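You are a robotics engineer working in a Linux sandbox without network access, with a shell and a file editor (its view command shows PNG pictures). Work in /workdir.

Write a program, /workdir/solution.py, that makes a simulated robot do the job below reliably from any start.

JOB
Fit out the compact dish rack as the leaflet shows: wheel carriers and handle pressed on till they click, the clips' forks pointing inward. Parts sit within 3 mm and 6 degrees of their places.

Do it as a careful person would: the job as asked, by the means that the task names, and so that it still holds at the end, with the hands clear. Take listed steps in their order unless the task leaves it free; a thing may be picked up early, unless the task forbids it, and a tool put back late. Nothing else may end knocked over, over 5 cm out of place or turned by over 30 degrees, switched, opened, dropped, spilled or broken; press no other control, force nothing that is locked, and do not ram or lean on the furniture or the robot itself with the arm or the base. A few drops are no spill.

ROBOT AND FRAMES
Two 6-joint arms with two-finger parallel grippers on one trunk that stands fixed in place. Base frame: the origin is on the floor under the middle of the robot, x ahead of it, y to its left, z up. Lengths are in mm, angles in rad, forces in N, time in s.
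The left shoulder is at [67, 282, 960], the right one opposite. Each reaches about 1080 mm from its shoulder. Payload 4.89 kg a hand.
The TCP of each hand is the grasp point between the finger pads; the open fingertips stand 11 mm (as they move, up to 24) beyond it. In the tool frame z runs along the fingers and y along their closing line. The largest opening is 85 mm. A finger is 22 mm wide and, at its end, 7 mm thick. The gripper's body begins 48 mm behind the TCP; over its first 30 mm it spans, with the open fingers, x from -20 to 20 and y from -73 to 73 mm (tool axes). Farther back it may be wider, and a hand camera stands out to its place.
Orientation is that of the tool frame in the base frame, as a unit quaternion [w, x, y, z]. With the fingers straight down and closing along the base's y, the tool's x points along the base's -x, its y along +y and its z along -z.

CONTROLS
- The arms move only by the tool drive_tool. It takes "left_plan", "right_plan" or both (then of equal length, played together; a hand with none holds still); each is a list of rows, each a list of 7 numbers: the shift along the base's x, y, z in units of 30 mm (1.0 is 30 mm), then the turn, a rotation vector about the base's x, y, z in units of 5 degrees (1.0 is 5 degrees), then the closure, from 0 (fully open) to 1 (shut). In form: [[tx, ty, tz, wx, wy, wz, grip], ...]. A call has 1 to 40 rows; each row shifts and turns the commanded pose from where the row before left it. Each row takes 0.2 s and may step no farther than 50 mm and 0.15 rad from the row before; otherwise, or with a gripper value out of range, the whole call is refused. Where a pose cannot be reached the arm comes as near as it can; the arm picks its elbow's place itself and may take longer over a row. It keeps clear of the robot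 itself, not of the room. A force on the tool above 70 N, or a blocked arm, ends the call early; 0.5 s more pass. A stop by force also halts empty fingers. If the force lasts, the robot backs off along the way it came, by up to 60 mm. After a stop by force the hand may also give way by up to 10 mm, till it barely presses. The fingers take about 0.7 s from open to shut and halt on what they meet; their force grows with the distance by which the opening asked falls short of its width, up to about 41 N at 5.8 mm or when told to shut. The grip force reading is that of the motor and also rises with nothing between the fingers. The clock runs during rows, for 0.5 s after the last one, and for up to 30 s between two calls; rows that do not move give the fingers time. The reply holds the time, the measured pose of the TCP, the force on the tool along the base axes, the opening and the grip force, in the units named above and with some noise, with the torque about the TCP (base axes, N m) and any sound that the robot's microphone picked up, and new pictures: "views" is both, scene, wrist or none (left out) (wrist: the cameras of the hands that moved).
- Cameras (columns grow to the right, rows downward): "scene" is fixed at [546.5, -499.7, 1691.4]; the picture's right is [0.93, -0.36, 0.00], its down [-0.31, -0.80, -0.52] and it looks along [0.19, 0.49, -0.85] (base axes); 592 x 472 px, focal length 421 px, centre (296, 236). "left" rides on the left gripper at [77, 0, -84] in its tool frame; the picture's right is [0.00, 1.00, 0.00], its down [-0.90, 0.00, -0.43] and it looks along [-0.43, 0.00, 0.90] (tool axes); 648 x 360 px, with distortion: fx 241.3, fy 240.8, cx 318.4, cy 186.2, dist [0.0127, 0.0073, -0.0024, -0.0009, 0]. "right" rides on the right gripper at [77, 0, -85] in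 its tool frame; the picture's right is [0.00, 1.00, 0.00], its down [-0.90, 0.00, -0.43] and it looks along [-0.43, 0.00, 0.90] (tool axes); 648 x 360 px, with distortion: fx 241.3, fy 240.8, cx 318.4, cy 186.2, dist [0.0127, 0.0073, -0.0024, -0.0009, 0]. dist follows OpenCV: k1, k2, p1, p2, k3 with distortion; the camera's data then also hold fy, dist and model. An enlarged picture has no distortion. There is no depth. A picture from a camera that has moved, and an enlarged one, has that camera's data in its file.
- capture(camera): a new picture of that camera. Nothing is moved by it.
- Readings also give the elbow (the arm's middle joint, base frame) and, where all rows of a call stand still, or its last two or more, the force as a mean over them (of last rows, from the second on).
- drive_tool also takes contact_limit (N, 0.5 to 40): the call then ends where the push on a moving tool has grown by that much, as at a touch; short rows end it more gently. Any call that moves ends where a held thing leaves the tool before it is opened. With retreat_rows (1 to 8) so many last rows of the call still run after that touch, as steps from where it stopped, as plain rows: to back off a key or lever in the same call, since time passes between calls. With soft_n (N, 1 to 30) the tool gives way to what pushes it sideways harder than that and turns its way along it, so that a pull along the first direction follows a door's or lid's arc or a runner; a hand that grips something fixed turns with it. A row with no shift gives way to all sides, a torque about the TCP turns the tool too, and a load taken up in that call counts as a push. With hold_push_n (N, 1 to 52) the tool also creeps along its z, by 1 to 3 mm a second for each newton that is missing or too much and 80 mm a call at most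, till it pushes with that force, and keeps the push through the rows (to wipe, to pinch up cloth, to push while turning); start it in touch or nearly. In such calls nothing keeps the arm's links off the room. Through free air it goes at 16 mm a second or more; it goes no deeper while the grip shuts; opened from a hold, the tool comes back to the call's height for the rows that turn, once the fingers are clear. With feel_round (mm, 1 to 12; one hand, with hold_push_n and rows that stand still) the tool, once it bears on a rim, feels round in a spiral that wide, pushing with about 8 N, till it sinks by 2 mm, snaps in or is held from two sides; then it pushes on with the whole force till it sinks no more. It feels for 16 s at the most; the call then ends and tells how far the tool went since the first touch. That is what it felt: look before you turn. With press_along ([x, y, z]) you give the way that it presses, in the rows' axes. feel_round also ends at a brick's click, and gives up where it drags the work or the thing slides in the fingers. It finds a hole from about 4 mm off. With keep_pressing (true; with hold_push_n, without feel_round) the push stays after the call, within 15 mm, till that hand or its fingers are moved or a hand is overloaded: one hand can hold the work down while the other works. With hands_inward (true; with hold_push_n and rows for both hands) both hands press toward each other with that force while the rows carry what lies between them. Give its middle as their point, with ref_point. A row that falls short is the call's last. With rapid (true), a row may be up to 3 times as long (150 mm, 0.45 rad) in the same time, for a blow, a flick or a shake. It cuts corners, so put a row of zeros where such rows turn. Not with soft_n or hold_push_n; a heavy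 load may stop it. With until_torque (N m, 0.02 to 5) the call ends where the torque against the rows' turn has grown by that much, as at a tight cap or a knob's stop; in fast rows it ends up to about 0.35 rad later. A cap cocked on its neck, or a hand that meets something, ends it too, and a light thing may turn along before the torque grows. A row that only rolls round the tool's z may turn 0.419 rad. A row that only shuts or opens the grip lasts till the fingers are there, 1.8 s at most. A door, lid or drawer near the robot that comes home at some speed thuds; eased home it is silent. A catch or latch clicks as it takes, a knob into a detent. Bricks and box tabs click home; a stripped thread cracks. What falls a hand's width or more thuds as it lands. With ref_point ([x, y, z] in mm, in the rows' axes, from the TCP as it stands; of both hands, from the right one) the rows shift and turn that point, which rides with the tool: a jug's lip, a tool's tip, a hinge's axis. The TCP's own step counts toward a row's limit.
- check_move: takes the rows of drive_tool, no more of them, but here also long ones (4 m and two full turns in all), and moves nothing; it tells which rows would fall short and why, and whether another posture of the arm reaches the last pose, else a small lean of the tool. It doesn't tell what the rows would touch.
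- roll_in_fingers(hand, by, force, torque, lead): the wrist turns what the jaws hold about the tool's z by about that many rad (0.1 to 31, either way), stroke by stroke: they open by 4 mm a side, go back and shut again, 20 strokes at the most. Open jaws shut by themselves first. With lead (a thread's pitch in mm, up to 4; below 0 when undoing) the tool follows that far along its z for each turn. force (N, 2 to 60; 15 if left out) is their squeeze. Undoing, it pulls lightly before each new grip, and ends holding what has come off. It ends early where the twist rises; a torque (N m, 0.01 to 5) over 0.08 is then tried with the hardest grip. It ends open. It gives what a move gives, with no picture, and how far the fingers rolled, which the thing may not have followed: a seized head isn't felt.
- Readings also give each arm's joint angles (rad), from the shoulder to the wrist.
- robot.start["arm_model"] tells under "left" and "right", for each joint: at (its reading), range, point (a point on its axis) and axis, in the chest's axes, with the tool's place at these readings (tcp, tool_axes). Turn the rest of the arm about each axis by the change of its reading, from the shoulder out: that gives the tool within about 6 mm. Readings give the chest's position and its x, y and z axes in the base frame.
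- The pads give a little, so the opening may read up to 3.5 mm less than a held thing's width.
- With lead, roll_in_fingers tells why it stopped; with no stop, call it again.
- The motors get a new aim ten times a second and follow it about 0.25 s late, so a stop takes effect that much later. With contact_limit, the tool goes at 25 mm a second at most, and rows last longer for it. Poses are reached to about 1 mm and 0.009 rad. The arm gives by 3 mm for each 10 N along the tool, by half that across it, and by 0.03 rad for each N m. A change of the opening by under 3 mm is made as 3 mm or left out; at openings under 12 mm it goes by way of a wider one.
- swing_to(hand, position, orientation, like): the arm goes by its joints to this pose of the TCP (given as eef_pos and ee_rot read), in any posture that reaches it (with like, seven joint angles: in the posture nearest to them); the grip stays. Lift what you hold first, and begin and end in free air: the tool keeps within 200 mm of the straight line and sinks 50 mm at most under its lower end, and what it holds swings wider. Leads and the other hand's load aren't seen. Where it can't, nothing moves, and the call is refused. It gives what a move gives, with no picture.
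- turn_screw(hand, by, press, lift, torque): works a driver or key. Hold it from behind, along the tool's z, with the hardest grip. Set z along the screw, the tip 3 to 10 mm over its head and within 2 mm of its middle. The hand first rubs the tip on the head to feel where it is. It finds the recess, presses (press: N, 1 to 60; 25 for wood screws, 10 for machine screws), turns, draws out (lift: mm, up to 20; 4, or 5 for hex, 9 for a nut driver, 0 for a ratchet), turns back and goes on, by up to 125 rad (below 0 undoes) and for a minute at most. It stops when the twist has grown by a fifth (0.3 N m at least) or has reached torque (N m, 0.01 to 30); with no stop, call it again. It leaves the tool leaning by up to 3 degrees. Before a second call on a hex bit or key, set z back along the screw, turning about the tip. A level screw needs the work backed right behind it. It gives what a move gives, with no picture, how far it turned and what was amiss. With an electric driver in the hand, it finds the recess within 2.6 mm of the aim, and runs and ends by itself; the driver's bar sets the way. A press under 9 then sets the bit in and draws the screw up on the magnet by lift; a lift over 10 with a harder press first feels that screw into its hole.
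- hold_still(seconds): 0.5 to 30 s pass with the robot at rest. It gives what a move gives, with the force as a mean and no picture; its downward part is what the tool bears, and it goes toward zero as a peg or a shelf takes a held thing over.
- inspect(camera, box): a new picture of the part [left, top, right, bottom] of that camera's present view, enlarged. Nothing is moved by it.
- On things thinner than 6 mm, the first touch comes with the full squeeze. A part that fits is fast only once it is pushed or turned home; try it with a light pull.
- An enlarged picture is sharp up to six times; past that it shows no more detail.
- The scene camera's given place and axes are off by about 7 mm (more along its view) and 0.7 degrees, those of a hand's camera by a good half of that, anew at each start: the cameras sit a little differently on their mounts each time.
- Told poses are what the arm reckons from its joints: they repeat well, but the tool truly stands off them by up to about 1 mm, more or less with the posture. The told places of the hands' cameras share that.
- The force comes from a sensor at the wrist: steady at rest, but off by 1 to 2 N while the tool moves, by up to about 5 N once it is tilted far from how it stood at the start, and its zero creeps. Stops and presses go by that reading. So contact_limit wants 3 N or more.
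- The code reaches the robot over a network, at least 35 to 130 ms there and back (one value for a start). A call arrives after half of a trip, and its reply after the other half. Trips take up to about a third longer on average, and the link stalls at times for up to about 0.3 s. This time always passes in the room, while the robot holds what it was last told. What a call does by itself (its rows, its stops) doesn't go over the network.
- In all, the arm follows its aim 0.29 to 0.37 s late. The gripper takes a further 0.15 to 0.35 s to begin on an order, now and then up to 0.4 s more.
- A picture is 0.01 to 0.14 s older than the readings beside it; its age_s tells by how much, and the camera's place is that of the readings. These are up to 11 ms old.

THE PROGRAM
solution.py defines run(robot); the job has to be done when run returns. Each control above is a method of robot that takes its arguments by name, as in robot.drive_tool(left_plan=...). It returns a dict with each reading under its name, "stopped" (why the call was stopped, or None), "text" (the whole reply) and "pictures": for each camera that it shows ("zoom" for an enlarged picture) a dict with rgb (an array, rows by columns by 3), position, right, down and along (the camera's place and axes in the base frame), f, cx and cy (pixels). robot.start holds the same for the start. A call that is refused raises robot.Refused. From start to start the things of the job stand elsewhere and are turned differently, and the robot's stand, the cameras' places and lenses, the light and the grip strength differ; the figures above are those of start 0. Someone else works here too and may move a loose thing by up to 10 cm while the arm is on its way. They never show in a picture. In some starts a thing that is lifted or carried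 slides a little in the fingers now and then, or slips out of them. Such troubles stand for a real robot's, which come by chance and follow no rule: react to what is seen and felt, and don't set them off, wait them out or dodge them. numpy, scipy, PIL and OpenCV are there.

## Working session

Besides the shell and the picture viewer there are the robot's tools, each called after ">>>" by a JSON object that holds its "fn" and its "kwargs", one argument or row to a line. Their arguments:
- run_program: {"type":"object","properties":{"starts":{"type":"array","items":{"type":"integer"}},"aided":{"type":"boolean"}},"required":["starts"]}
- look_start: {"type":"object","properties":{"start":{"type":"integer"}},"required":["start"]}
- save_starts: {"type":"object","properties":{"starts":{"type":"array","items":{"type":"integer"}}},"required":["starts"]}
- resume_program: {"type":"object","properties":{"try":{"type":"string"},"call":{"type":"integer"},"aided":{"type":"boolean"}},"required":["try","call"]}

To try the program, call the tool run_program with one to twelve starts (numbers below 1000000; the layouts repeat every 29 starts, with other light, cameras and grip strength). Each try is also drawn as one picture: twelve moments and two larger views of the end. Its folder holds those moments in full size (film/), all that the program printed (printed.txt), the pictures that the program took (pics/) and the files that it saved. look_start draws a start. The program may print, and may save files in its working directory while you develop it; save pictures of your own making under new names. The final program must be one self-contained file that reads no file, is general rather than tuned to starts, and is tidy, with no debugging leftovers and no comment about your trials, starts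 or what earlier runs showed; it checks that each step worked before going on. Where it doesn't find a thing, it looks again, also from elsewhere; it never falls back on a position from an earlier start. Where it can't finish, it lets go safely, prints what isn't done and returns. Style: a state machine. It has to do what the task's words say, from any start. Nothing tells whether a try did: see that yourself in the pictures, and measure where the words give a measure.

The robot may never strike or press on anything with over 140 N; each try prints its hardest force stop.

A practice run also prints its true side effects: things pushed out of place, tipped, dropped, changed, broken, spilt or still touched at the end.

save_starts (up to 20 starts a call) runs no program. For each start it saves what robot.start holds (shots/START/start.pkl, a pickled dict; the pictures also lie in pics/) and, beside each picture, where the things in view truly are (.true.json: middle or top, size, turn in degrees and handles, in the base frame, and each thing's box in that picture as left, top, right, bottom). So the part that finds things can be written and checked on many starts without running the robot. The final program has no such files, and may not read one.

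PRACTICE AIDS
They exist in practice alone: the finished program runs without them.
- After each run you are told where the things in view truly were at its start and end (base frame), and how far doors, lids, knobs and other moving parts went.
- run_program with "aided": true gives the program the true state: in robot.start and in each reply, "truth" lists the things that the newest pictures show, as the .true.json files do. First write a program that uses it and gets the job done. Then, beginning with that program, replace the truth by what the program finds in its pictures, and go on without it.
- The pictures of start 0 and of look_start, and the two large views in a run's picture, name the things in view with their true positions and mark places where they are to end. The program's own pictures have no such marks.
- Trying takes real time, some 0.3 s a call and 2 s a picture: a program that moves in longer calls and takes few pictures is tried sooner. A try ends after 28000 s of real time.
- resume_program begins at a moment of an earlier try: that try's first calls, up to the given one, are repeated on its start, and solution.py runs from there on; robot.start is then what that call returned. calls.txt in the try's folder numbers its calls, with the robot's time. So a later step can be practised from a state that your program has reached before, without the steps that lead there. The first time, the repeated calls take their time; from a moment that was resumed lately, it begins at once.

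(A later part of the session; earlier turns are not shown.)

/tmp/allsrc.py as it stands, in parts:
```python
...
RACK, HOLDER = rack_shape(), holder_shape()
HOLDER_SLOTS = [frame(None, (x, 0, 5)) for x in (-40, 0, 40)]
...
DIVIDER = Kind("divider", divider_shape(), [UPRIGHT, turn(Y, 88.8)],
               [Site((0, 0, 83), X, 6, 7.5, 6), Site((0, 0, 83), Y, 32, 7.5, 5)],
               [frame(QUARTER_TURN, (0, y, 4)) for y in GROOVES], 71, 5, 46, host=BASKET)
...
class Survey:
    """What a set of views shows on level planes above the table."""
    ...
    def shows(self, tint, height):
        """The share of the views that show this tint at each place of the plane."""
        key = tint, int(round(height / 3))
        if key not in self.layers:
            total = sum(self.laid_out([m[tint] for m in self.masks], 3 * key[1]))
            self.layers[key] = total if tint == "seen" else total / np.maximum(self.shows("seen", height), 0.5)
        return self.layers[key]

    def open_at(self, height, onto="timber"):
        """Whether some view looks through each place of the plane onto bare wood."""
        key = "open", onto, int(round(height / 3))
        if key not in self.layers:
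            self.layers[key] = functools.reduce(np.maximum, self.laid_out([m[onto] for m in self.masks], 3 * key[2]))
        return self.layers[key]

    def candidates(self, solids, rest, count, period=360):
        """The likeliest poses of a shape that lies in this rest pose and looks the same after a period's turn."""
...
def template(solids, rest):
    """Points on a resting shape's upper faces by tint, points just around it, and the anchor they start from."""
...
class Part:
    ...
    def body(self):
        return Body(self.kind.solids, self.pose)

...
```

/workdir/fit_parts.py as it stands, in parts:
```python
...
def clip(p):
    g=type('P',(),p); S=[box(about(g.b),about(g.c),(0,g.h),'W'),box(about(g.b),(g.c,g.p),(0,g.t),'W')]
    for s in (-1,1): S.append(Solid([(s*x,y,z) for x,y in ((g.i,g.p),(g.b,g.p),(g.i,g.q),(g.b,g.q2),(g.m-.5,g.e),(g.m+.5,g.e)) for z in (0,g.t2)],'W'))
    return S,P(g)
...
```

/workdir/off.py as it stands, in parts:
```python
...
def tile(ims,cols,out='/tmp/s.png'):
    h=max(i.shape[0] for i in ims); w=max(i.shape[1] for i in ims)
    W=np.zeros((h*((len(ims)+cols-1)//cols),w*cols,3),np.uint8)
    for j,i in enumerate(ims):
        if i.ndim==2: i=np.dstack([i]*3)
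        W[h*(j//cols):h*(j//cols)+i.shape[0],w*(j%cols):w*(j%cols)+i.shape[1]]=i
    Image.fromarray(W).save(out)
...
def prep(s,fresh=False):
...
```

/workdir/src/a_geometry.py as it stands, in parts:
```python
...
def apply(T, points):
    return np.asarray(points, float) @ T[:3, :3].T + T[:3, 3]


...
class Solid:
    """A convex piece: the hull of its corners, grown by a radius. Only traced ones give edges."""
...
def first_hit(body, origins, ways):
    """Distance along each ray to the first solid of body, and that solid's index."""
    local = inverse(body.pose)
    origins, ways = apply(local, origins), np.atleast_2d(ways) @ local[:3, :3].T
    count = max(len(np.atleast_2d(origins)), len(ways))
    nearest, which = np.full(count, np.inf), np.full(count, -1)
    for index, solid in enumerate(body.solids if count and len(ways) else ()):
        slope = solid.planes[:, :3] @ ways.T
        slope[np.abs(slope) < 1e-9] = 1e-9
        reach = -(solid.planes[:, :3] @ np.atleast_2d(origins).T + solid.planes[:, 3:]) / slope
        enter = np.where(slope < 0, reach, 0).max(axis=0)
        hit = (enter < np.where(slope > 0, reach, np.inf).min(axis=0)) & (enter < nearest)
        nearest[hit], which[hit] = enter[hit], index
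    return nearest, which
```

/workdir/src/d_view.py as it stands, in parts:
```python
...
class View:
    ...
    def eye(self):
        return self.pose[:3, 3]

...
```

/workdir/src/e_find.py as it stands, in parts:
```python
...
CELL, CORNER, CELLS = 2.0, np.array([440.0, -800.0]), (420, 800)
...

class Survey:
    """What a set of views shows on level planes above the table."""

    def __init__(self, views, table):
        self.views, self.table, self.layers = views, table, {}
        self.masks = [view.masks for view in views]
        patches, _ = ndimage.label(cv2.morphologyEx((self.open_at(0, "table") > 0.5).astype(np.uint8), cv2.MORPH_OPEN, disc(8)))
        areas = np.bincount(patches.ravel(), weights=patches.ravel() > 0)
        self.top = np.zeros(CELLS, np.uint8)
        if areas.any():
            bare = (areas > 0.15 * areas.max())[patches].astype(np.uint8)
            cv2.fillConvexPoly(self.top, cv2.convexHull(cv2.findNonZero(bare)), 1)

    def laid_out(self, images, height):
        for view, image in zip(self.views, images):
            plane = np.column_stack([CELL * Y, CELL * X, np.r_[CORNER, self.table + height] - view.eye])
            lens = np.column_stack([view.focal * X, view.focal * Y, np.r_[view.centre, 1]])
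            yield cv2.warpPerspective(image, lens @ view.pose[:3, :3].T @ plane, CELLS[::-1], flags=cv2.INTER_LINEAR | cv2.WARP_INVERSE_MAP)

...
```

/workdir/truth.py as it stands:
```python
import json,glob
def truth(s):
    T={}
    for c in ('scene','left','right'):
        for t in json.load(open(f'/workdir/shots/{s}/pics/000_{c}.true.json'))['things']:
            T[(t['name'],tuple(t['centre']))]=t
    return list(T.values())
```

```bash
cd /workdir && cat src/f_arm.py src/g_scene.py; cat off.py t6.py
```

```text
# ---------------------------------------------------------------- arms

UPPER_ARM, FOREARM, WRIST_OFFSET, WRIST_AHEAD, WRIST_TO_TCP = 425.0, 392.1, 134.0, 100.0, 242.0
FULL_OPENING = 85.0
CAMERA_AXES = np.array([[0, 1, 0], [-0.9026, 0, -0.4305], [-0.4305, 0, 0.9026]]).T
DOWN = np.diag([-1.0, 1.0, -1.0])
FRAME_SIZE = np.array([648.0, 360.0])


class Mishap(Exception):
    """A step didn't work out."""


class Arm:
    """One arm with its gripper and camera.

    Joints are given as: azimuth, shoulder, elbow, wrist pitch, wrist lean and roll.
    """

    def __init__(self, robot, side):
        self.robot, self.side, self.reply = robot, side, robot.start
        self.inward = -1.0 if side == "left" else 1.0
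        self.base = np.add(robot.start["chest position"], robot.start["arm_model"][side]["point"][0])
        self.aim = self.pose
        self.opening = FULL_OPENING
        picture = robot.start["pictures"][side]
        self.lens = picture["f"], np.array([picture["cx"], picture["cy"]])
        self.told_mount = frame(Rotation.from_matrix(CAMERA_AXES).as_matrix(),
                                apply(inverse(self.pose), picture["position"]))
        self.mount = self.told_mount

    @property
    def pose(self):
        w, x, y, z = self.reply[self.side + "_ee_rot"]
        return frame(Rotation.from_quat([x, y, z, w]).as_matrix(), self.reply[self.side + "_eef_pos"])

    @property
    def width(self):
        return float(self.reply[self.side + "_width"])

    @property
    def force(self):
        return np.array(self.reply[self.side + "_wrist_force"], float)

    def joints_for(self, poses):
        """Joint angles for tool poses in the arm's usual posture, and whether they are within reach."""
        poses = np.asarray(poses)
        tool_x, tool_z = poses[..., :3, 0], poses[..., :3, 2]
        wrist = poses[..., :3, 3] - WRIST_TO_TCP * tool_z - self.base
        radius = np.maximum(np.hypot(wrist[..., 0], wrist[..., 1]), WRIST_OFFSET)
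        azimuth = np.arctan2(wrist[..., 1], wrist[..., 0]) - self.inward * np.arcsin(WRIST_OFFSET / radius)
        ahead = np.stack([np.cos(azimuth), np.sin(azimuth), 0 * azimuth], axis=-1)
        left = np.cross(Z, ahead)
        link = unit(np.cross(tool_z, left))
        inner = wrist - WRIST_AHEAD * link
        out, up = (inner * ahead).sum(-1), inner[..., 2]
        cosine = (out ** 2 + up ** 2 - UPPER_ARM ** 2 - FOREARM ** 2) / (2 * UPPER_ARM * FOREARM)
        elbow = np.arccos(np.clip(cosine, -1, 1))
        shoulder = np.arctan2(out, up) - np.arctan2(FOREARM * np.sin(elbow), UPPER_ARM + FOREARM * np.cos(elbow))
        pitch = np.arctan2(link[..., 2], (link * ahead).sum(-1))
        lean = np.arcsin(np.clip((tool_z * left).sum(-1), -1, 1))
        roll = np.arctan2((np.cross(link, tool_x) * tool_z).sum(-1), -(link * tool_x).sum(-1))
        within = (elbow > 0.16) & (elbow < 2.6) & (np.abs(roll) < 2.98) & (np.abs(lean) < 1.15) & (np.abs(pitch) < 1.3)
        return np.stack([azimuth, shoulder, elbow, pitch, lean, roll], axis=-1), within

    def links(self, joints):
        """Tool poses for joint angles, with the elbow, the forearm's end and the two wrist centres."""
        azimuth, shoulder, elbow, pitch, lean, roll = np.moveaxis(np.asarray(joints, float)[..., None], -2, 0)
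        ahead = np.cos(azimuth) * X + np.sin(azimuth) * Y
        left = np.cross(Z, ahead)
        bend = self.base + UPPER_ARM * (np.sin(shoulder) * ahead + np.cos(shoulder) * Z)
        end = bend + FOREARM * (np.sin(shoulder + elbow) * ahead + np.cos(shoulder + elbow) * Z)
        inner = end + self.inward * WRIST_OFFSET * left
        link = np.cos(pitch) * ahead + np.sin(pitch) * Z
        outer = inner + WRIST_AHEAD * link
        tool_z = np.cos(lean) * np.cross(left, link) + np.sin(lean) * left
        tool_x = -np.cos(roll) * link + np.sin(roll) * np.cross(tool_z, link)
        poses = np.zeros(tool_z.shape[:-1] + (4, 4))
        poses[..., :3, :] = np.stack([tool_x, np.cross(tool_z, tool_x), tool_z, outer + WRIST_TO_TCP * tool_z], axis=-1)
        poses[..., 3, 3] = 1
        return poses, (bend, end, inner, outer)

    def follow(self, poses, step=40.0, rest=1, **options):
        """Drives through poses in rows of at most step mm. Returns why it stopped early, or None."""
        rows, last = [], self.aim
        for pose in poses:
            shift, rotation = pose[:3, 3] - last[:3, 3], rotation_between(last, pose)
            count = int(max(1, np.ceil(np.linalg.norm(shift) / step), np.ceil(np.linalg.norm(rotation) / 0.14)))
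            rows += [[*(shift / 30 / count), *(np.degrees(rotation) / 5 / count)]] * count
            last = pose
        rows += [[0.0] * 6] * rest
        closure = 1 - self.opening / FULL_OPENING
        for first in range(0, len(rows), 40):
            plan = [[float(v) for v in (*row, closure)] for row in rows[first:first + 40]]
            self.reply = self.robot.drive_tool(**{self.side + "_plan": plan}, **options)
            if self.reply["stopped"]:
                self.aim = self.pose
                return str(self.reply["stopped"])
        self.aim = last
        return None

    def set_opening(self, opening):
        self.opening = float(np.clip(opening, 0, FULL_OPENING))
        return self.follow([], rest=3)

    def snap(self, box):
        reply = self.robot.inspect(camera=self.side, box=[int(round(v)) for v in box])
        return View(reply["pictures"]["zoom"], self.told_mount, self.mount, self.width)

    def look_at(self, points, margin=8.0):
        """An enlarged picture that just holds the points."""
        focal, centre = self.lens
        q = apply(inverse(self.pose @ self.mount), points)
        pixels = np.clip(focal * q[:, :2] / np.maximum(q[:, 2:], 10) + centre, 0, FRAME_SIZE)
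        low, high = pixels.min(axis=0) - margin, pixels.max(axis=0) + margin
        size = FRAME_SIZE * np.clip(((high - low) / FRAME_SIZE).max(), 1 / 6, 1)
        low = np.clip((low + high - size) / 2, 0, FRAME_SIZE - size)
        return self.snap([*low, *(low + size)])


# ---------------------------------------------------------------- what stands on the table

LOOSE_SPREAD = (3, 3, 0.7, 0.003, 0.003, 0.07)
LEANING_SPREAD = (2, 2, 1.0, 0.025, 0.025, 0.03)


class Part:
    """A part and where it is. seat is the number of its seat once it is fitted; a propped part doesn't lie on the table."""

    def __init__(self, kind, pose, propped=False):
        self.kind, self.pose, self.propped, self.seat = kind, pose, propped, None

    @property
    def body(self):
        return Body(self.kind.solids, self.pose)

    def touches(self, body):
        return depth_inside(body.solids, apply(inverse(body.pose) @ self.pose, self.kind.points)).max() > 1.5


class Scene:
    def __init__(self):
        self.table = 740.0
        self.rack = self.holder = self.top = self.strangers = None
        self.parts, self.reliefs = [], {}

    def fixtures(self):
        return [Body(solids, pose) for solids, pose in ((RACK, self.rack), (HOLDER, self.holder)) if pose is not None]

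    def bodies(self, without=None, near=None):
        """Everything known, or only what lies near a point."""
        parts = [p for p in self.parts if p is not without and (near is None or np.linalg.norm(p.pose[:2, 3] - near[:2]) < 230)]
        return self.fixtures() + [p.body for p in parts]

    def loose(self, kind=None):
        return [p for p in self.parts if p.seat is None and kind in (None, p.kind)]

    def fitted(self, kind):
        return [p for p in self.parts if p.seat is not None and p.kind is kind]

    def host_of(self, kind):
        """The body that parts of this kind go onto, if it is in place."""
        if kind.host is None:
            return Body(RACK, self.rack)
        return next((p.body for p in self.fitted(kind.host)), None)

    def empty_seats(self, kind):
        return sorted(set(range(len(kind.seats))) - {p.seat for p in self.fitted(kind)})

    def missing(self):
        return {k.name: len(self.empty_seats(k)) - len(self.loose(k)) for k in LEAFLET_ORDER
                if len(self.empty_seats(k)) > len(self.loose(k))}

    def find_rack(self, survey):
        """Its rough pose. The posts and the handle's plate tell its ends apart."""
        for _, rough in survey.candidates(RACK, np.eye(4), 1, period=180):
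            pose, fit = fit_pose(survey.views, Body(RACK, rough), [], (4, 4, 1.5, 0.001, 0.001, 0.02), 12)
            if fit.support > 0.35:
                return max((pose, pose @ HALF_TURN), key=lambda T: fit_pose(
                    survey.views, Body(RACK[-7:], T), [Body(RACK[:-7], T)], (1, 1, 1, 1e-3, 1e-3, 1e-3))[1].support)
        return None

    def find_holder(self, survey):
        stocked = HOLDER + [Solid(apply(slot, s.corners), s.tint, s.radius) for slot in HOLDER_SLOTS for s in DIVIDER.solids]
        found = [fit_pose(survey.views, Body(stocked, rough), self.fixtures(), LOOSE_SPREAD, 9)
                 for _, rough in survey.candidates(stocked, np.eye(4), 3, period=180)]
        return max(((fit.support, pose) for pose, fit in found if fit.support > 0.3), key=lambda f: f[0], default=(0, None))[1]

    def sightings(self, survey):
        """Everything that may be a loose part, with a score."""
        fixed = self.bodies()
        for slot in HOLDER_SLOTS if self.holder is not None else ():
            pose, fit = fit_pose(survey.views, Body(DIVIDER.solids, self.holder @ slot), fixed, LEANING_SPREAD, 6)
            yield fit.support * likeness(survey.views, Body(DIVIDER.solids, pose), fixed), Part(DIVIDER, pose, propped=True)
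        for kind in LEAFLET_ORDER:
            count = len(self.empty_seats(kind))
            for rank, rest in enumerate(kind.looks if count else ()):
                period = 360 // len(kind.twins) if abs(rest[2, 2]) > 0.9 else 360
                for merit, rough in survey.candidates(kind.solids, rest, count + 2, period):
                    pose, fit = fit_pose(survey.views, Body(kind.solids, rough), fixed, LOOSE_SPREAD, 9)
                    yield 0.93 ** rank * merit * fit.support * likeness(survey.views, Body(kind.solids, pose), fixed), Part(kind, pose)

    def take_stock(self, survey):
        """Replaces the loose parts and the unknown obstacles by what the survey shows."""
        self.parts = [p for p in self.parts if p.seat is not None]
        if self.holder is None:
            self.holder = self.find_holder(survey)
        for score, part in sorted(self.sightings(survey), key=lambda sighting: -sighting[0]):
            wanted = len(self.loose(part.kind)) < len(self.empty_seats(part.kind))
            part.score = score  #DEV
            if score > 0.25 and wanted and not any(part.touches(b) for b in self.bodies(near=part.pose[:3, 3]) if not part.propped):
                self.parts.append(part)
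        self.top, self.strangers = survey.top, survey.strangers(self.bodies())

    def relief(self, body):
        """The cells that a body covers, and its heights above the table there."""
        key = id(body.solids), body.pose.tobytes()
        if key not in self.reliefs:
            rows, columns = cells_of(apply(body.pose, corners_of(body.solids)))
            window = np.s_[rows.min():rows.max() + 1, columns.min():columns.max() + 1]
            above = np.insert(PLACES[window], 2, self.table + 500, axis=-1)
            drop = first_hit(body, above.reshape(-1, 3), -Z)[0].reshape(above.shape[:2])
            self.reliefs[key] = window, np.maximum(500 - drop, 0)
        return self.reliefs[key]


class Obstacles:
    """Height maps of all but one part. Whatever is above them can also go straight up."""

    def __init__(self, scene, without=None):
        self.table = scene.table
        inland = cv2.distanceTransform((scene.strangers > 0).astype(np.uint8), cv2.DIST_L2, 3) * CELL
        heights = np.minimum(scene.strangers, 70 + 2 * inland)
        for body in scene.bodies(without):
            window, relief = scene.relief(body)
            heights[window] = np.maximum(heights[window], relief)
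        self.tight, self.roomy = self.grown(heights, 2.0), self.grown(heights, 9.0)
        self.doubtful = self.grown(scene.strangers, 6.0)
        self.wide = self.table + cv2.dilate(heights, np.ones((41, 41), np.uint8))
        self.inland = cv2.distanceTransform(scene.top, cv2.DIST_L2, 3) * CELL
        self.spare = (self.roomy <= self.table) & (self.inland > 12)

    def grown(self, heights, margin):
        heights = cv2.dilate(heights, disc(margin))
        return self.table + heights + margin * (heights > 0)

    def cost(self, arm, joints, points):
        """How close the arm and these points of its tool frame come to things; infinite where they touch."""
        poses, (bend, end, inner, outer) = arm.links(joints)
        points = points @ np.swapaxes(poses[..., :3, :3], -1, -2) + poses[..., None, :3, 3]
        cells, height = cells_of(points), points[..., 2]
        links = np.stack([outer, inner, (inner + end) / 2, end, 1.3 * end - 0.3 * inner, 0.8 * end + 0.2 * bend], axis=-2)
        touching = (height < self.tight[cells]).any(axis=-1) | (links[..., 2] - 62 < self.wide[cells_of(links)]).any(axis=-1)
        close = (height < self.roomy[cells]).sum(axis=-1)
        return np.where(touching, np.inf, ramp(close, -15, 40) * (close > 0) + 5.0 * (height < self.doubtful[cells]).any(axis=-1))
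"""offline helpers"""
import glob,pickle,time,sys
src=''.join(open(f).read() for f in sorted(glob.glob('/workdir/src/*.py')))
open('/tmp/allsrc.py','w').write(src)
exec(compile(src,'/tmp/allsrc.py','exec'))
from PIL import Image
from truth import truth
np.set_printoptions(precision=2,suppress=True,linewidth=200)
class FakeRobot:
    def __init__(s,log): s.start=log[0][2]
def load(run):
    log=pickle.load(open(f'/workdir/runs/{run}/log.pkl','rb'))
    rob=FakeRobot(log); arms={s:Arm(rob,s) for s in('left','right')}; views={'left':[],'right':[]}
    last=log[0][2]
    for n,kw,r in log[1:]:
        if n=='inspect':
            a=arms[kw['camera']]
            views[kw['camera']].append(View(r['pictures']['zoom'],a.told_mount,a.mount,last[kw['camera']+'_width']))
        elif 'left_width' in r: last=r
    return log,arms,views
def draw(view,bodies,scenery=(),scale=1,gain=1.5,edges=None):
    im=(255*(np.clip(view.rgb-5,0,255)/255)**(1/gain)).astype(np.uint8)
    im=cv2.resize(im,None,fx=scale,fy=scale,interpolation=cv2.INTER_CUBIC)
    for b in bodies:
        p,n,c=outline(view,b,[s for s in scenery if s is not b])
        if not len(p): continue
        px=view.project(p)[0]
        col=np.tile((255,0,0),(len(p),1))
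        if edges:
            _,pl,st=edge_strengths(view,p,n,c,8); sc=view.focal/view.project(p)[1]
            ok=((np.abs(pl)<1.3*(.7+.25*sc)[:,None])&(st>.15)).any(1); col[ok]=(0,255,0)
        for q,k in zip((px+.5)*scale-.5,col): cv2.circle(im,tuple(np.round(q).astype(int)),0 if scale<2 else 1,tuple(int(v) for v in k),-1)
    return im
def tile(ims,cols,out='/tmp/s.png'):
    h=max(i.shape[0] for i in ims); w=max(i.shape[1] for i in ims)
    W=np.zeros((h*((len(ims)+cols-1)//cols),w*cols,3),np.uint8)
    for j,i in enumerate(ims):
        if i.ndim==2: i=np.dstack([i]*3)
        W[h*(j//cols):h*(j//cols)+i.shape[0],w*(j%cols):w*(j%cols)+i.shape[1]]=i
    Image.fromarray(W).save(out)
KIND={'tine row':TINE_ROW,'narrow cutlery basket':BASKET,'basket divider':DIVIDER,'stem glass clip':CLIP,'wheel carrier':CARRIER,'rack handle':HANDLE}
def true_parts(things):
    out=[]
    for t in things:
        k=KIND.get(t['name'])
        if not k: continue
        yaw=t['yaw']+{HANDLE:90,CLIP:180,DIVIDER:90}.get(k,0)
        R=turn(Z,yaw)@(turn(Y,90) if t['tilt']>45 else np.eye(3))
        mid=(k.corners.min(0)+k.corners.max(0))/2
        out.append(Part(k,frame(R,np.array(t['centre'])-R@mid)))
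    return out
def prep(s,fresh=False):
    import os
    log,arms,views=load(f'012_start{s}'); f=f'/tmp/prep{s}.pkl'
    pad={k:v.pop(1) for k,v in views.items()}; sc=Scene(); allv=views['left']+views['right']
    if os.path.exists(f) and not fresh:
        L,sc.rack,sc.table=pickle.load(open(f,'rb'))
        for v,(t,m) in zip(allv,L): v.tool,v.mount=t,m
    else:
        for k in views: calibrate(views[k],pad[k])
        rough=sc.find_rack(Survey(allv,740)); R={}
        for k in views:
            R[k]=fit_pose(views[k],Body(RACK,rough),[],(4,4,1.5,.001,.001,.02),8)[0]
            for _ in range(3): R[k],fit=calibrate(views[k],pad[k],R[k])
        m=(R['left']+R['right'])/2
        sc.rack=frame(turn(Z,np.degrees(np.arctan2(m[1,0],m[0,0]))),m[:3,3]); sc.table=m[2,3]
        for k in views:
            for v in views[k]: v.tool=sc.rack@inverse(R[k])@v.tool
        for v in allv: v.__dict__.pop('masks',None)
        pickle.dump(([(v.tool,v.mount) for v in allv],sc.rack,sc.table),open(f,'wb'))
    for k in views: arms[k].mount=views[k][0].mount
    return sc,arms,allv
from off import *
for s in map(int,sys.argv[1:]):
    sc,arms,views=prep(s); t0=time.time()
    S=Survey(views,sc.table); sc.take_stock(S)
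    TP=true_parts(truth(s)); worst=[0,0]; low={}
    for p in sc.parts:
        q=min([q for q in TP if q.kind is p.kind],key=lambda q:np.linalg.norm(middle_of(q.body)-middle_of(p.body)))
        d=np.linalg.norm(middle_of(q.body)-middle_of(p.body)); a=min(gap(q.pose@t,p.pose)[1] for t in p.kind.twins)
        if d>3.5 or a>3.5: print('   bad',p.kind.name,middle_of(p.body),round(d,1),round(a),round(p.score,2))
        else: worst=np.maximum(worst,(d,a))
        low[p.kind.name[:4]]=min(low.get(p.kind.name[:4],1),round(float(p.score),2))
    print(s,sc.rack[:3,3],'holder',sc.holder is not None,'missing',sc.missing(),'worst',worst,low,round(time.time()-t0))
    pickle.dump(([(LEAFLET_ORDER.index(p.kind),p.pose,p.propped) for p in sc.parts],sc.holder,sc.top,sc.strangers),open(f'/tmp/stock{s}.pkl','wb'))
```

```bash
cd /workdir && export OMP_NUM_THREADS=1 && python3 - <<'E'
import re
p='src/a_geometry.py'; s=open(p).read()
old=s[s.index("    origins, ways = apply(local, origins)"):s.index("        slope = solid.planes")]
new='''    origins, ways = np.atleast_2d(apply(local, origins)), np.atleast_2d(ways) @ local[:3, :3].T
    count = len(origins + ways)
    nearest, which = np.full(count, np.inf), np.full(count, -1)
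    for index, solid in enumerate(body.solids if count else ()):
'''
s=s.replace(old,new).replace("np.atleast_2d(origins).T + solid","origins.T + solid")
open(p,'w').write(s)
E
(python3 t6.py 0 1 2 3 4 > /tmp/a.txt 2>&1 &  python3 t6.py 5 6 7 8 9 > /tmp/b.txt 2>&1; wait); cat /tmp/a.txt /tmp/b.txt
```

```text
   bad basket [ 919.44 -363.59  780.73] 4.1 0 0.7
   bad wheel carrier [965.73 -50.28 750.87] 1.0 180 0.64
   bad wheel carrier [ 690.44 -351.43  751.49] 5.2 180 0.64
   bad wheel carrier [ 653.04 -224.15  751.38] 13.4 180 0.59
0 [774.06  44.74 741.71] holder False missing {'divider': 3} worst [2.53 0.7 ] {'tine': 0.63, 'bask': 0.7, 'clip': 0.66, 'whee': 0.59, 'hand': 0.61} 18
   bad wheel carrier [ 670.92 -236.12  750.33] 1.6 180 0.63
1 [825.14  -5.11 740.52] holder False missing {'wheel carrier': 3, 'divider': 3} worst [2.32 1.29] {'tine': 0.71, 'clip': 0.63, 'whee': 0.63, 'hand': 0.59, 'bask': 0.5} 17
   bad wheel carrier [969.8   22.1  750.65] 13.0 179 0.61
   bad wheel carrier [ 762.08 -379.86  752.57] 13.7 180 0.59
   bad basket [ 925.86 -372.65  780.48] 3.7 0 0.58
   bad wheel carrier [ 633.32 -218.12  751.47] 14.5 180 0.56
   bad handle [601.63 252.55 749.96] 1.9 179 0.39
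2 [775.1   43.82 741.19] holder False missing {'divider': 3} worst [2.17 0.57] {'tine': 0.6, 'clip': 0.6, 'whee': 0.56, 'bask': 0.58, 'hand': 0.39} 19
   bad wheel carrier [ 978.22 -132.42  750.19] 6.3 180 0.65
   bad wheel carrier [ 626.97 -117.32  751.1 ] 14.6 180 0.6
   bad handle [627.5  483.84 749.41] 0.7 179 0.6
3 [775.11 144.43 740.48] holder False missing {'divider': 3} worst [2.47 0.51] {'tine': 0.64, 'whee': 0.6, 'clip': 0.48, 'bask': 0.67, 'hand': 0.6} 18
   bad wheel carrier [ 774.29 -256.14  750.68] 11.0 180 0.65
   bad wheel carrier [ 599.45 -216.98  750.61] 4.4 179 0.63
   bad handle [604.65 391.08 749.56] 1.2 180 0.54
   bad wheel carrier [ 680.41 -424.6   750.71] 0.9 176 0.48
4 [775.07  44.28 740.73] holder False missing {'divider': 3} worst [2.68 0.76] {'tine': 0.56, 'whee': 0.48, 'clip': 0.58, 'bask': 0.6, 'hand': 0.54} 18
   bad basket [ 878.09 -324.6   780.25] 4.0 0 0.65
   bad wheel carrier [968.66 -10.46 750.37] 13.6 180 0.63
   bad handle [643.58 362.26 749.91] 1.7 180 0.44
5 [773.82  95.04 740.81] holder False missing {'divider': 3} worst [2.38 0.47] {'tine': 0.65, 'whee': 0.63, 'clip': 0.62, 'bask': 0.65, 'hand': 0.44} 17
   bad wheel carrier [ 633.05 -282.31  750.97] 14.6 180 0.67
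   bad wheel carrier [ 995.23 -124.45  750.31] 9.6 180 0.66
   bad handle [639.22 324.93 749.55] 0.6 180 0.53
6 [775.24  45.09 740.45] holder False missing {'divider': 3} worst [2.44 0.64] {'tine': 0.68, 'clip': 0.61, 'whee': 0.57, 'bask': 0.56, 'hand': 0.53} 17
   bad wheel carrier [ 957.82 -184.88  750.39] 3.3 180 0.64
   bad handle [644.24 313.12 750.37] 1.4 180 0.46
   bad divider [1025.2     2.72  787.42] 281.5 87 0.27
7 [775.48  -4.54 740.87] holder False missing {'wheel carrier': 3, 'divider': 2} worst [3.12 0.43] {'tine': 0.59, 'clip': 0.64, 'whee': 0.64, 'bask': 0.6, 'hand': 0.46, 'divi': 0.27} 19
   bad wheel carrier [ 654.07 -476.88  750.11] 1.3 179 0.72
   bad handle [630.04 219.78 749.25] 1.5 180 0.44
8 [773.89 -55.16 740.19] holder False missing {'wheel carrier': 3, 'basket': 1, 'divider': 3} worst [1.96 0.55] {'tine': 0.63, 'whee': 0.72, 'clip': 0.6, 'hand': 0.44} 18
   bad wheel carrier [ 745.59 -456.17  751.47] 8.4 180 0.66
9 [774.19 -56.53 741.38] holder False missing {'wheel carrier': 3, 'basket': 1, 'divider': 3} worst [2.59 0.47] {'clip': 0.71, 'tine': 0.59, 'whee': 0.66, 'hand': 0.65} 18
```

```bash
cd /workdir && export OMP_NUM_THREADS=1 && cat truth.py && python3 - <<'E'
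from off import *
for t in truth(0):
    print({k:(v if not isinstance(v,list) else np.round(v,1).tolist()) for k,v in t.items() if k not in('box','handles')})
E
cat t5.py | head -60
```

```text
import json,glob
def truth(s):
    T={}
    for c in ('scene','left','right'):
        for t in json.load(open(f'/workdir/shots/{s}/pics/000_{c}.true.json'))['things']:
            T[(t['name'],tuple(t['centre']))]=t
    return list(T.values())
{'name': 'tine row', 'centre': [704.0, 398.0, 772.0], 'size': [24.0, 186.0, 64.0], 'yaw': -4.0, 'tilt': 0, 'foot_top_z': [740.0, 804.0]}
{'name': 'tine row', 'centre': [782.0, 368.0, 772.0], 'size': [24.0, 186.0, 64.0], 'yaw': 165.0, 'tilt': 0, 'foot_top_z': [740.0, 804.0]}
{'name': 'tine row', 'centre': [1006.0, 211.0, 772.0], 'size': [24.0, 186.0, 64.0], 'yaw': -3.0, 'tilt': 0, 'foot_top_z': [740.0, 804.0]}
{'name': 'tine row', 'centre': [882.0, 378.0, 772.0], 'size': [24.0, 186.0, 64.0], 'yaw': 7.0, 'tilt': 0, 'foot_top_z': [740.0, 804.0]}
{'name': 'tine row', 'centre': [955.0, 326.0, 772.0], 'size': [24.0, 186.0, 64.0], 'yaw': 179.0, 'tilt': 0, 'foot_top_z': [740.0, 804.0]}
{'name': 'narrow cutlery basket', 'centre': [921.0, -364.0, 777.0], 'size': [58.0, 190.0, 75.0], 'yaw': 109.0, 'tilt': 0, 'foot_top_z': [740.0, 815.0]}
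{'name': 'basket divider', 'centre': [885.0, -192.0, 791.0], 'size': [51.0, 6.0, 92.0], 'yaw': 0.0, 'tilt': 2, 'foot_top_z': [745.0, 837.0]}
{'name': 'basket divider', 'centre': [885.0, -232.0, 791.0], 'size': [51.0, 6.0, 92.0], 'yaw': 0.0, 'tilt': 2, 'foot_top_z': [745.0, 837.0]}
{'name': 'basket divider', 'centre': [885.0, -269.0, 791.0], 'size': [51.0, 6.0, 92.0], 'yaw': 0.0, 'tilt': 2, 'foot_top_z': [745.0, 837.0]}
{'name': 'stem glass clip', 'centre': [609.0, -54.0, 749.0], 'size': [20.0, 60.0, 18.0], 'yaw': 150.0, 'tilt': 0, 'foot_top_z': [740.0, 758.0]}
{'name': 'stem glass clip', 'centre': [1074.0, -176.0, 749.0], 'size': [20.0, 60.0, 18.0], 'yaw': -117.0, 'tilt': 0, 'foot_top_z': [740.0, 758.0]}
{'name': 'wheel carrier', 'centre': [657.0, -219.0, 750.0], 'size': [20.0, 101.0, 46.0], 'yaw': -121.0, 'tilt': 90, 'foot_top_z': [740.0, 760.0]}
{'name': 'wheel carrier', 'centre': [690.0, -354.0, 750.0], 'size': [20.0, 101.0, 46.0], 'yaw': 78.0, 'tilt': 90, 'foot_top_z': [740.0, 760.0]}
{'name': 'wheel carrier', 'centre': [966.0, -50.0, 750.0], 'size': [20.0, 101.0, 46.0], 'yaw': -2.0, 'tilt': 90, 'foot_top_z': [740.0, 760.0]}
{'name': 'wheel carrier', 'centre': [748.0, -226.0, 763.0], 'size': [20.0, 101.0, 46.0], 'yaw': -8.0, 'tilt': 0, 'foot_top_z': [740.0, 786.0]}
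{'name': 'rack handle', 'centre': [649.0, 342.0, 754.0], 'size': [110.0, 18.0, 28.0], 'yaw': -101.0, 'tilt': 0, 'foot_top_z': [740.0, 768.0]}
from off import *
for s in (0,4,8):
    log,arms,views,racks=loadcal(s)
    for side in views:
        P=racks[side]; R=frame(None,(round((P[0,3]-25)/50)*50+25,round((P[1,3]-45)/50)*50+45,740))
        for i,v in enumerate(views[side]):
            if i<3: continue
            f0=v.focal; best=[]
            for k in (.99,.995,1,1.005,1.01):
                v.focal=f0*k
                Q=P
                for _ in range(2): Q,f=fit_pose([v],Body(RACK,Q),[],[4,4,4,.02,.02,.02],0)
                best.append((round(f.support,3),Q))
            v.focal=f0; Q=best[2][1]
            cam=R@inverse(Q)@v.pose; E=inverse(v.told)@cam
            print(s,side,i,'E',E[:3,3],np.degrees(Rotation.from_matrix(E[:3,:3]).as_rotvec()),'rack',Q[:3,3]-R[:3,3],np.degrees(Rotation.from_matrix(Q[:3,:3]).as_rotvec()),[b[0] for b in best])
```

```bash
cd /workdir && export OMP_NUM_THREADS=1 && sed -i 's/(turn(Y,90) if t\[.tilt.\]>45/(turn(Y,-90) if t["tilt"]>45/' off.py && cat > t8.py <<'E'
from off import *
s=int(sys.argv[1])
sc,arms,views=prep(s); S=Survey(views,sc.table)
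stocked = HOLDER + [Solid(apply(slot, s.corners), s.tint, s.radius) for slot in HOLDER_SLOTS for s in DIVIDER.solids]
g,ring,anchor=template(stocked,np.eye(4)); print([(t,len(p)) for t,p in g],anchor)
print([ (m,p[:3,3]) for m,p in S.candidates(stocked,np.eye(4),3,180)])
print([t['centre'] for t in truth(s) if 'divider' in t['name']])
ims=[(255*S.shows('wood',26)).astype(np.uint8),(255*S.shows('white',97)).astype(np.uint8),(255*S.top).astype(np.uint8),(255*S.open_at(0)).astype(np.uint8)]
tile([i[::-1,::-1] for i in ims],2)
E
python3 t8.py 0
```

```text
[(np.str_('white'), 14), (np.str_('wood'), 14)] (np.str_('wood'), np.float64(26.0), array([-20., -16.]))
[(np.float64(0.8237147089967394), array([ 574.73, -387.84,  741.71])), (np.float64(0.8229948002500932), array([ 554.6 , -321.92,  741.71])), (np.float64(0.8152926425231115), array([ 558.6 , -357.92,  741.71]))]
[[885.0, -192.0, 791.0], [885.0, -232.0, 791.0], [885.0, -269.0, 791.0]]
```

View /tmp/s.png

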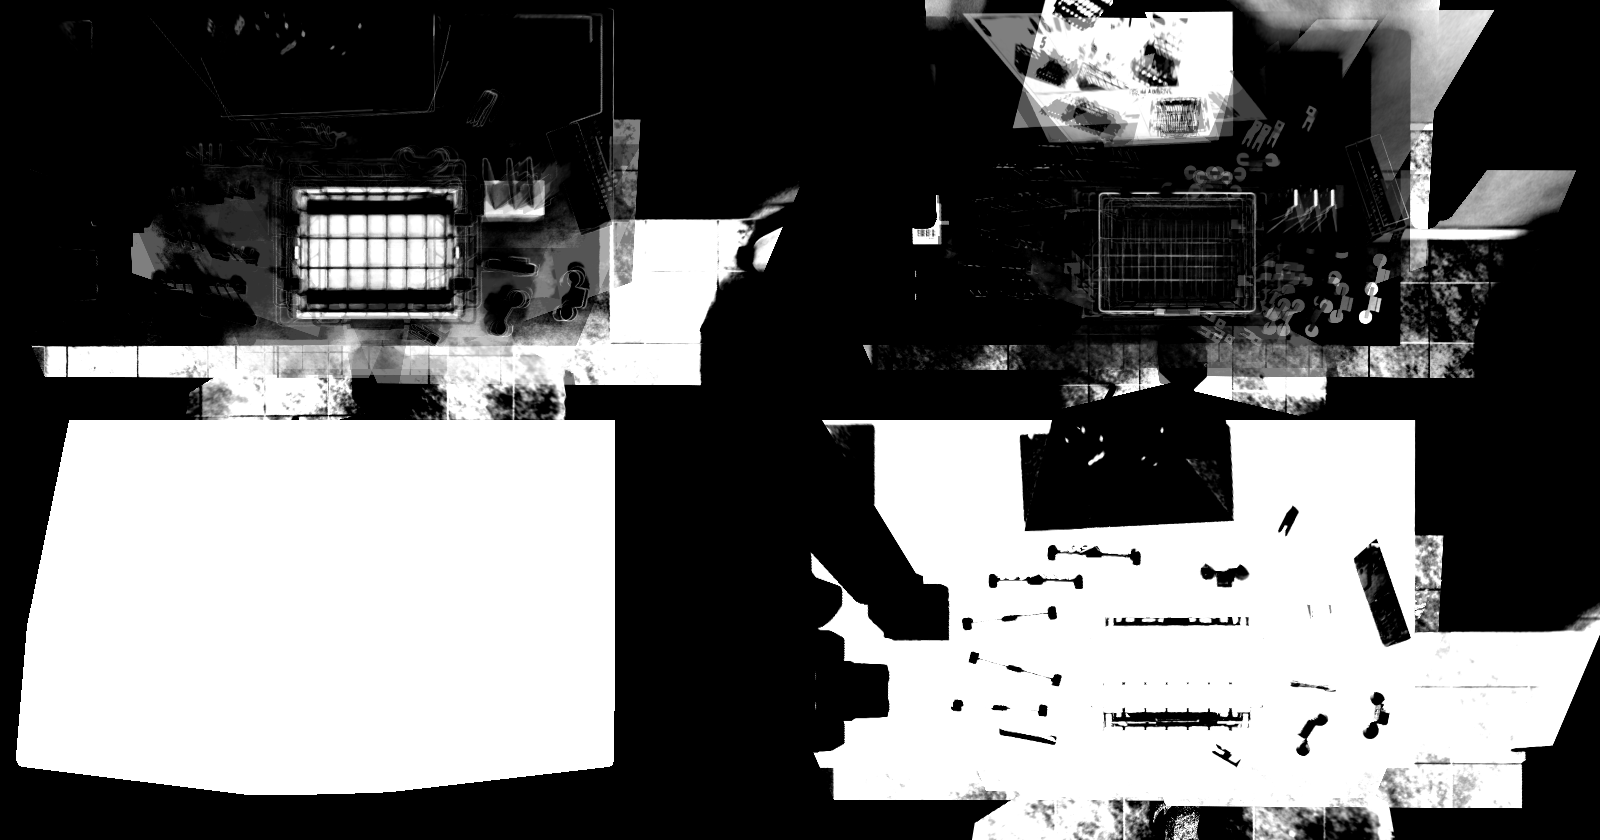

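```bash
cd /workdir && export OMP_NUM_THREADS=1 && cat > t8.py <<'E'
from off import *
ims=[]
for s in range(10):
    sc,arms,views=prep(s); S=Survey(views,sc.table)
    im=np.dstack([S.shows('table',0),S.open_at(0,'table'),S.top*0.6])
    im=(255*np.clip(im,0,1)).astype(np.uint8)[::-1,::-1]
    ims.append(cv2.resize(im,None,fx=.6,fy=.6,interpolation=cv2.INTER_AREA))
tile(ims,3)
E
python3 t8.py
```

```text
(no output)
```

View /tmp/s.png

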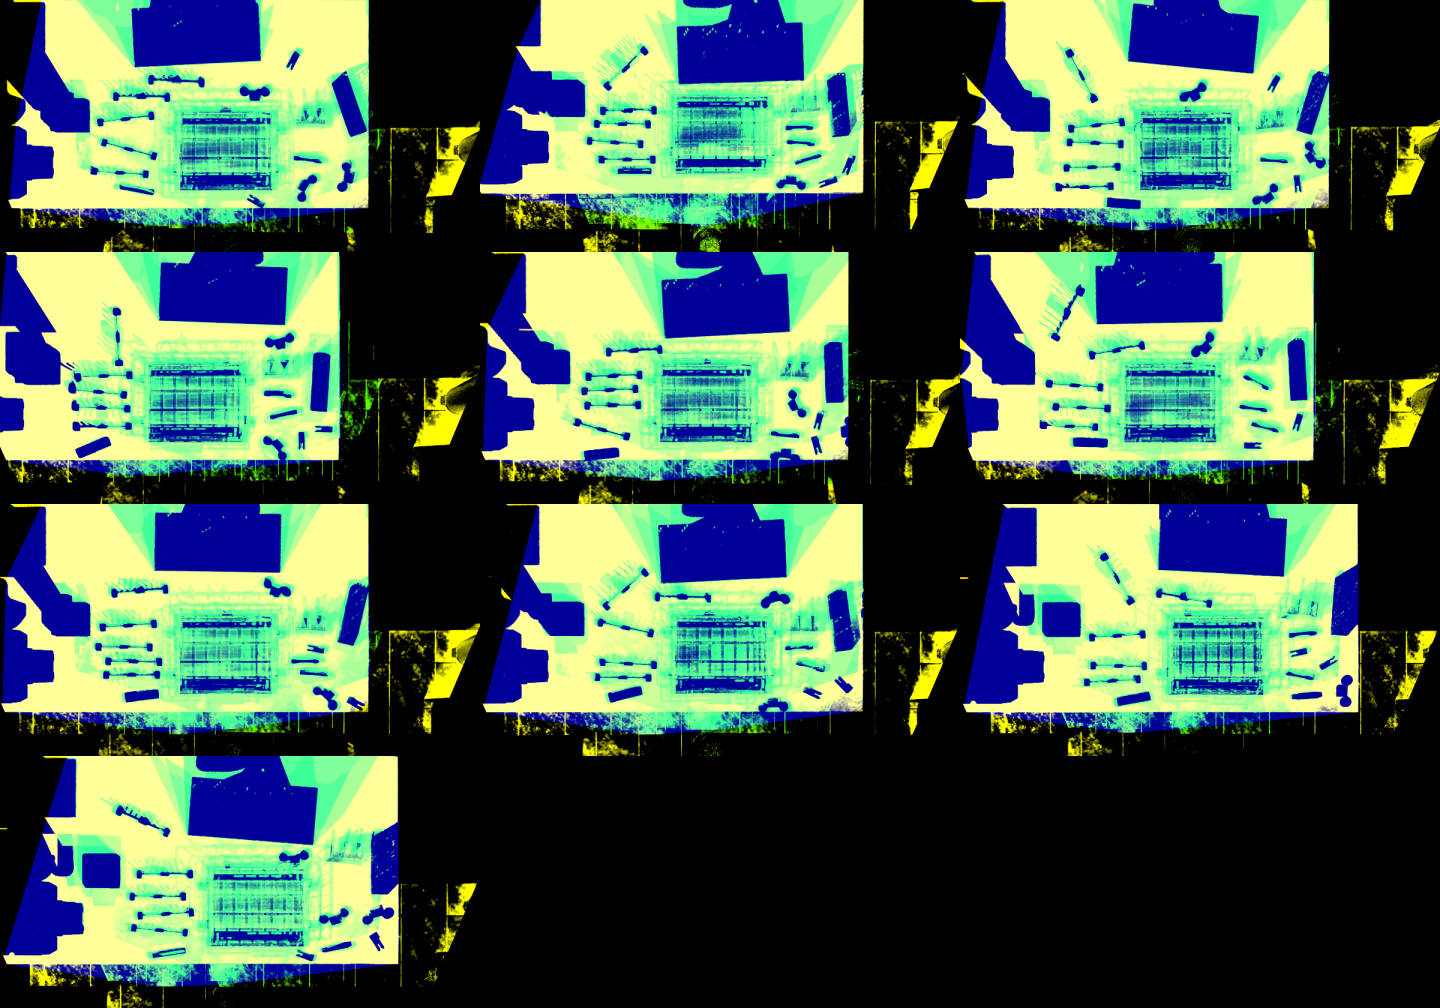

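```bash
cd /workdir && export OMP_NUM_THREADS=1 && python3 - <<'E'
p='src/e_find.py'; s=open(p).read()
old=s[s.index("        patches, _ = ndimage.label"):s.index("    def laid_out")]
new='''        bare = self.shows("table", 0)
        right = steepest_rise(bare.mean(axis=0))
        near = steepest_rise(bare[:, right:].mean(axis=1))
        self.top = np.zeros(CELLS, np.uint8)
        self.top[near:, right:] = 1

'''
s=s.replace(old,new)
s=s.replace('''class Survey:
    """What a set of views shows on level planes above the table."""''','''def steepest_rise(profile):
    return int(ndimage.correlate1d(profile, [-1] * 6 + [1] * 6, mode="nearest").argmax())


class Survey:
    """What a set of views shows on level planes above the table. top marks what lies within its near and right edges."""''')
open(p,'w').write(s)
E
sed -i "s/'holder',sc.holder is not None/'edge',PLACES[sc.top>0].min(0),'holder',sc.holder is not None/" t6.py
(python3 t6.py 0 1 2 3 4 > /tmp/a.txt 2>&1 &  python3 t6.py 5 6 7 8 9 > /tmp/b.txt 2>&1; wait); cat /tmp/a.txt /tmp/b.txt
```

```text
   bad basket [ 919.44 -363.59  780.73] 4.1 0 0.7
0 [774.06  44.74 741.71] edge [ 586. -428.] holder False missing {'divider': 3} worst [2.53 0.7 ] {'tine': 0.63, 'bask': 0.7, 'clip': 0.66, 'whee': 0.59, 'hand': 0.61} 18
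1 [825.14  -5.11 740.52] edge [ 636. -478.] holder False missing {'wheel carrier': 3, 'divider': 3} worst [2.32 1.29] {'tine': 0.71, 'clip': 0.63, 'whee': 0.63, 'hand': 0.59, 'bask': 0.5} 19
   bad basket [ 925.86 -372.65  780.48] 3.7 0 0.58
2 [775.1   43.82 741.19] edge [ 586. -430.] holder False missing {'divider': 3} worst [2.63 0.59] {'tine': 0.6, 'clip': 0.6, 'whee': 0.56, 'bask': 0.58, 'hand': 0.4} 18
3 [775.11 144.43 740.48] edge [ 586. -330.] holder False missing {'divider': 3} worst [2.47 0.53] {'tine': 0.64, 'whee': 0.6, 'clip': 0.48, 'bask': 0.67, 'hand': 0.6} 17
   bad wheel carrier [ 680.41 -424.6   750.71] 0.9 4 0.48
4 [775.07  44.28 740.73] edge [ 586. -428.] holder False missing {'divider': 3} worst [2.68 0.76] {'tine': 0.56, 'whee': 0.48, 'clip': 0.58, 'bask': 0.6, 'hand': 0.54} 18
   bad basket [ 878.09 -324.6   780.25] 4.0 0 0.65
5 [773.82  95.04 740.81] edge [ 586. -378.] holder False missing {'divider': 3} worst [2.38 0.47] {'tine': 0.65, 'whee': 0.63, 'clip': 0.62, 'bask': 0.65, 'hand': 0.44} 16
6 [775.24  45.09 740.45] edge [ 586. -428.] holder False missing {'divider': 3} worst [2.44 0.64] {'tine': 0.68, 'clip': 0.61, 'whee': 0.57, 'bask': 0.56, 'hand': 0.53} 18
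   bad divider [1025.2     2.72  787.42] 281.5 87 0.27
7 [775.48  -4.54 740.87] edge [ 586. -476.] holder False missing {'wheel carrier': 3, 'divider': 2} worst [3.12 0.43] {'tine': 0.59, 'clip': 0.64, 'whee': 0.64, 'bask': 0.6, 'hand': 0.46, 'divi': 0.27} 18
8 [773.89 -55.16 740.19] edge [ 586. -528.] holder False missing {'wheel carrier': 3, 'basket': 1, 'divider': 3} worst [1.96 0.59] {'tine': 0.63, 'whee': 0.72, 'clip': 0.6, 'hand': 0.44} 16
9 [774.19 -56.53 741.38] edge [ 586. -528.] holder False missing {'wheel carrier': 3, 'basket': 1, 'divider': 3} worst [2.59 0.47] {'clip': 0.71, 'tine': 0.59, 'whee': 0.66, 'hand': 0.65} 18
```

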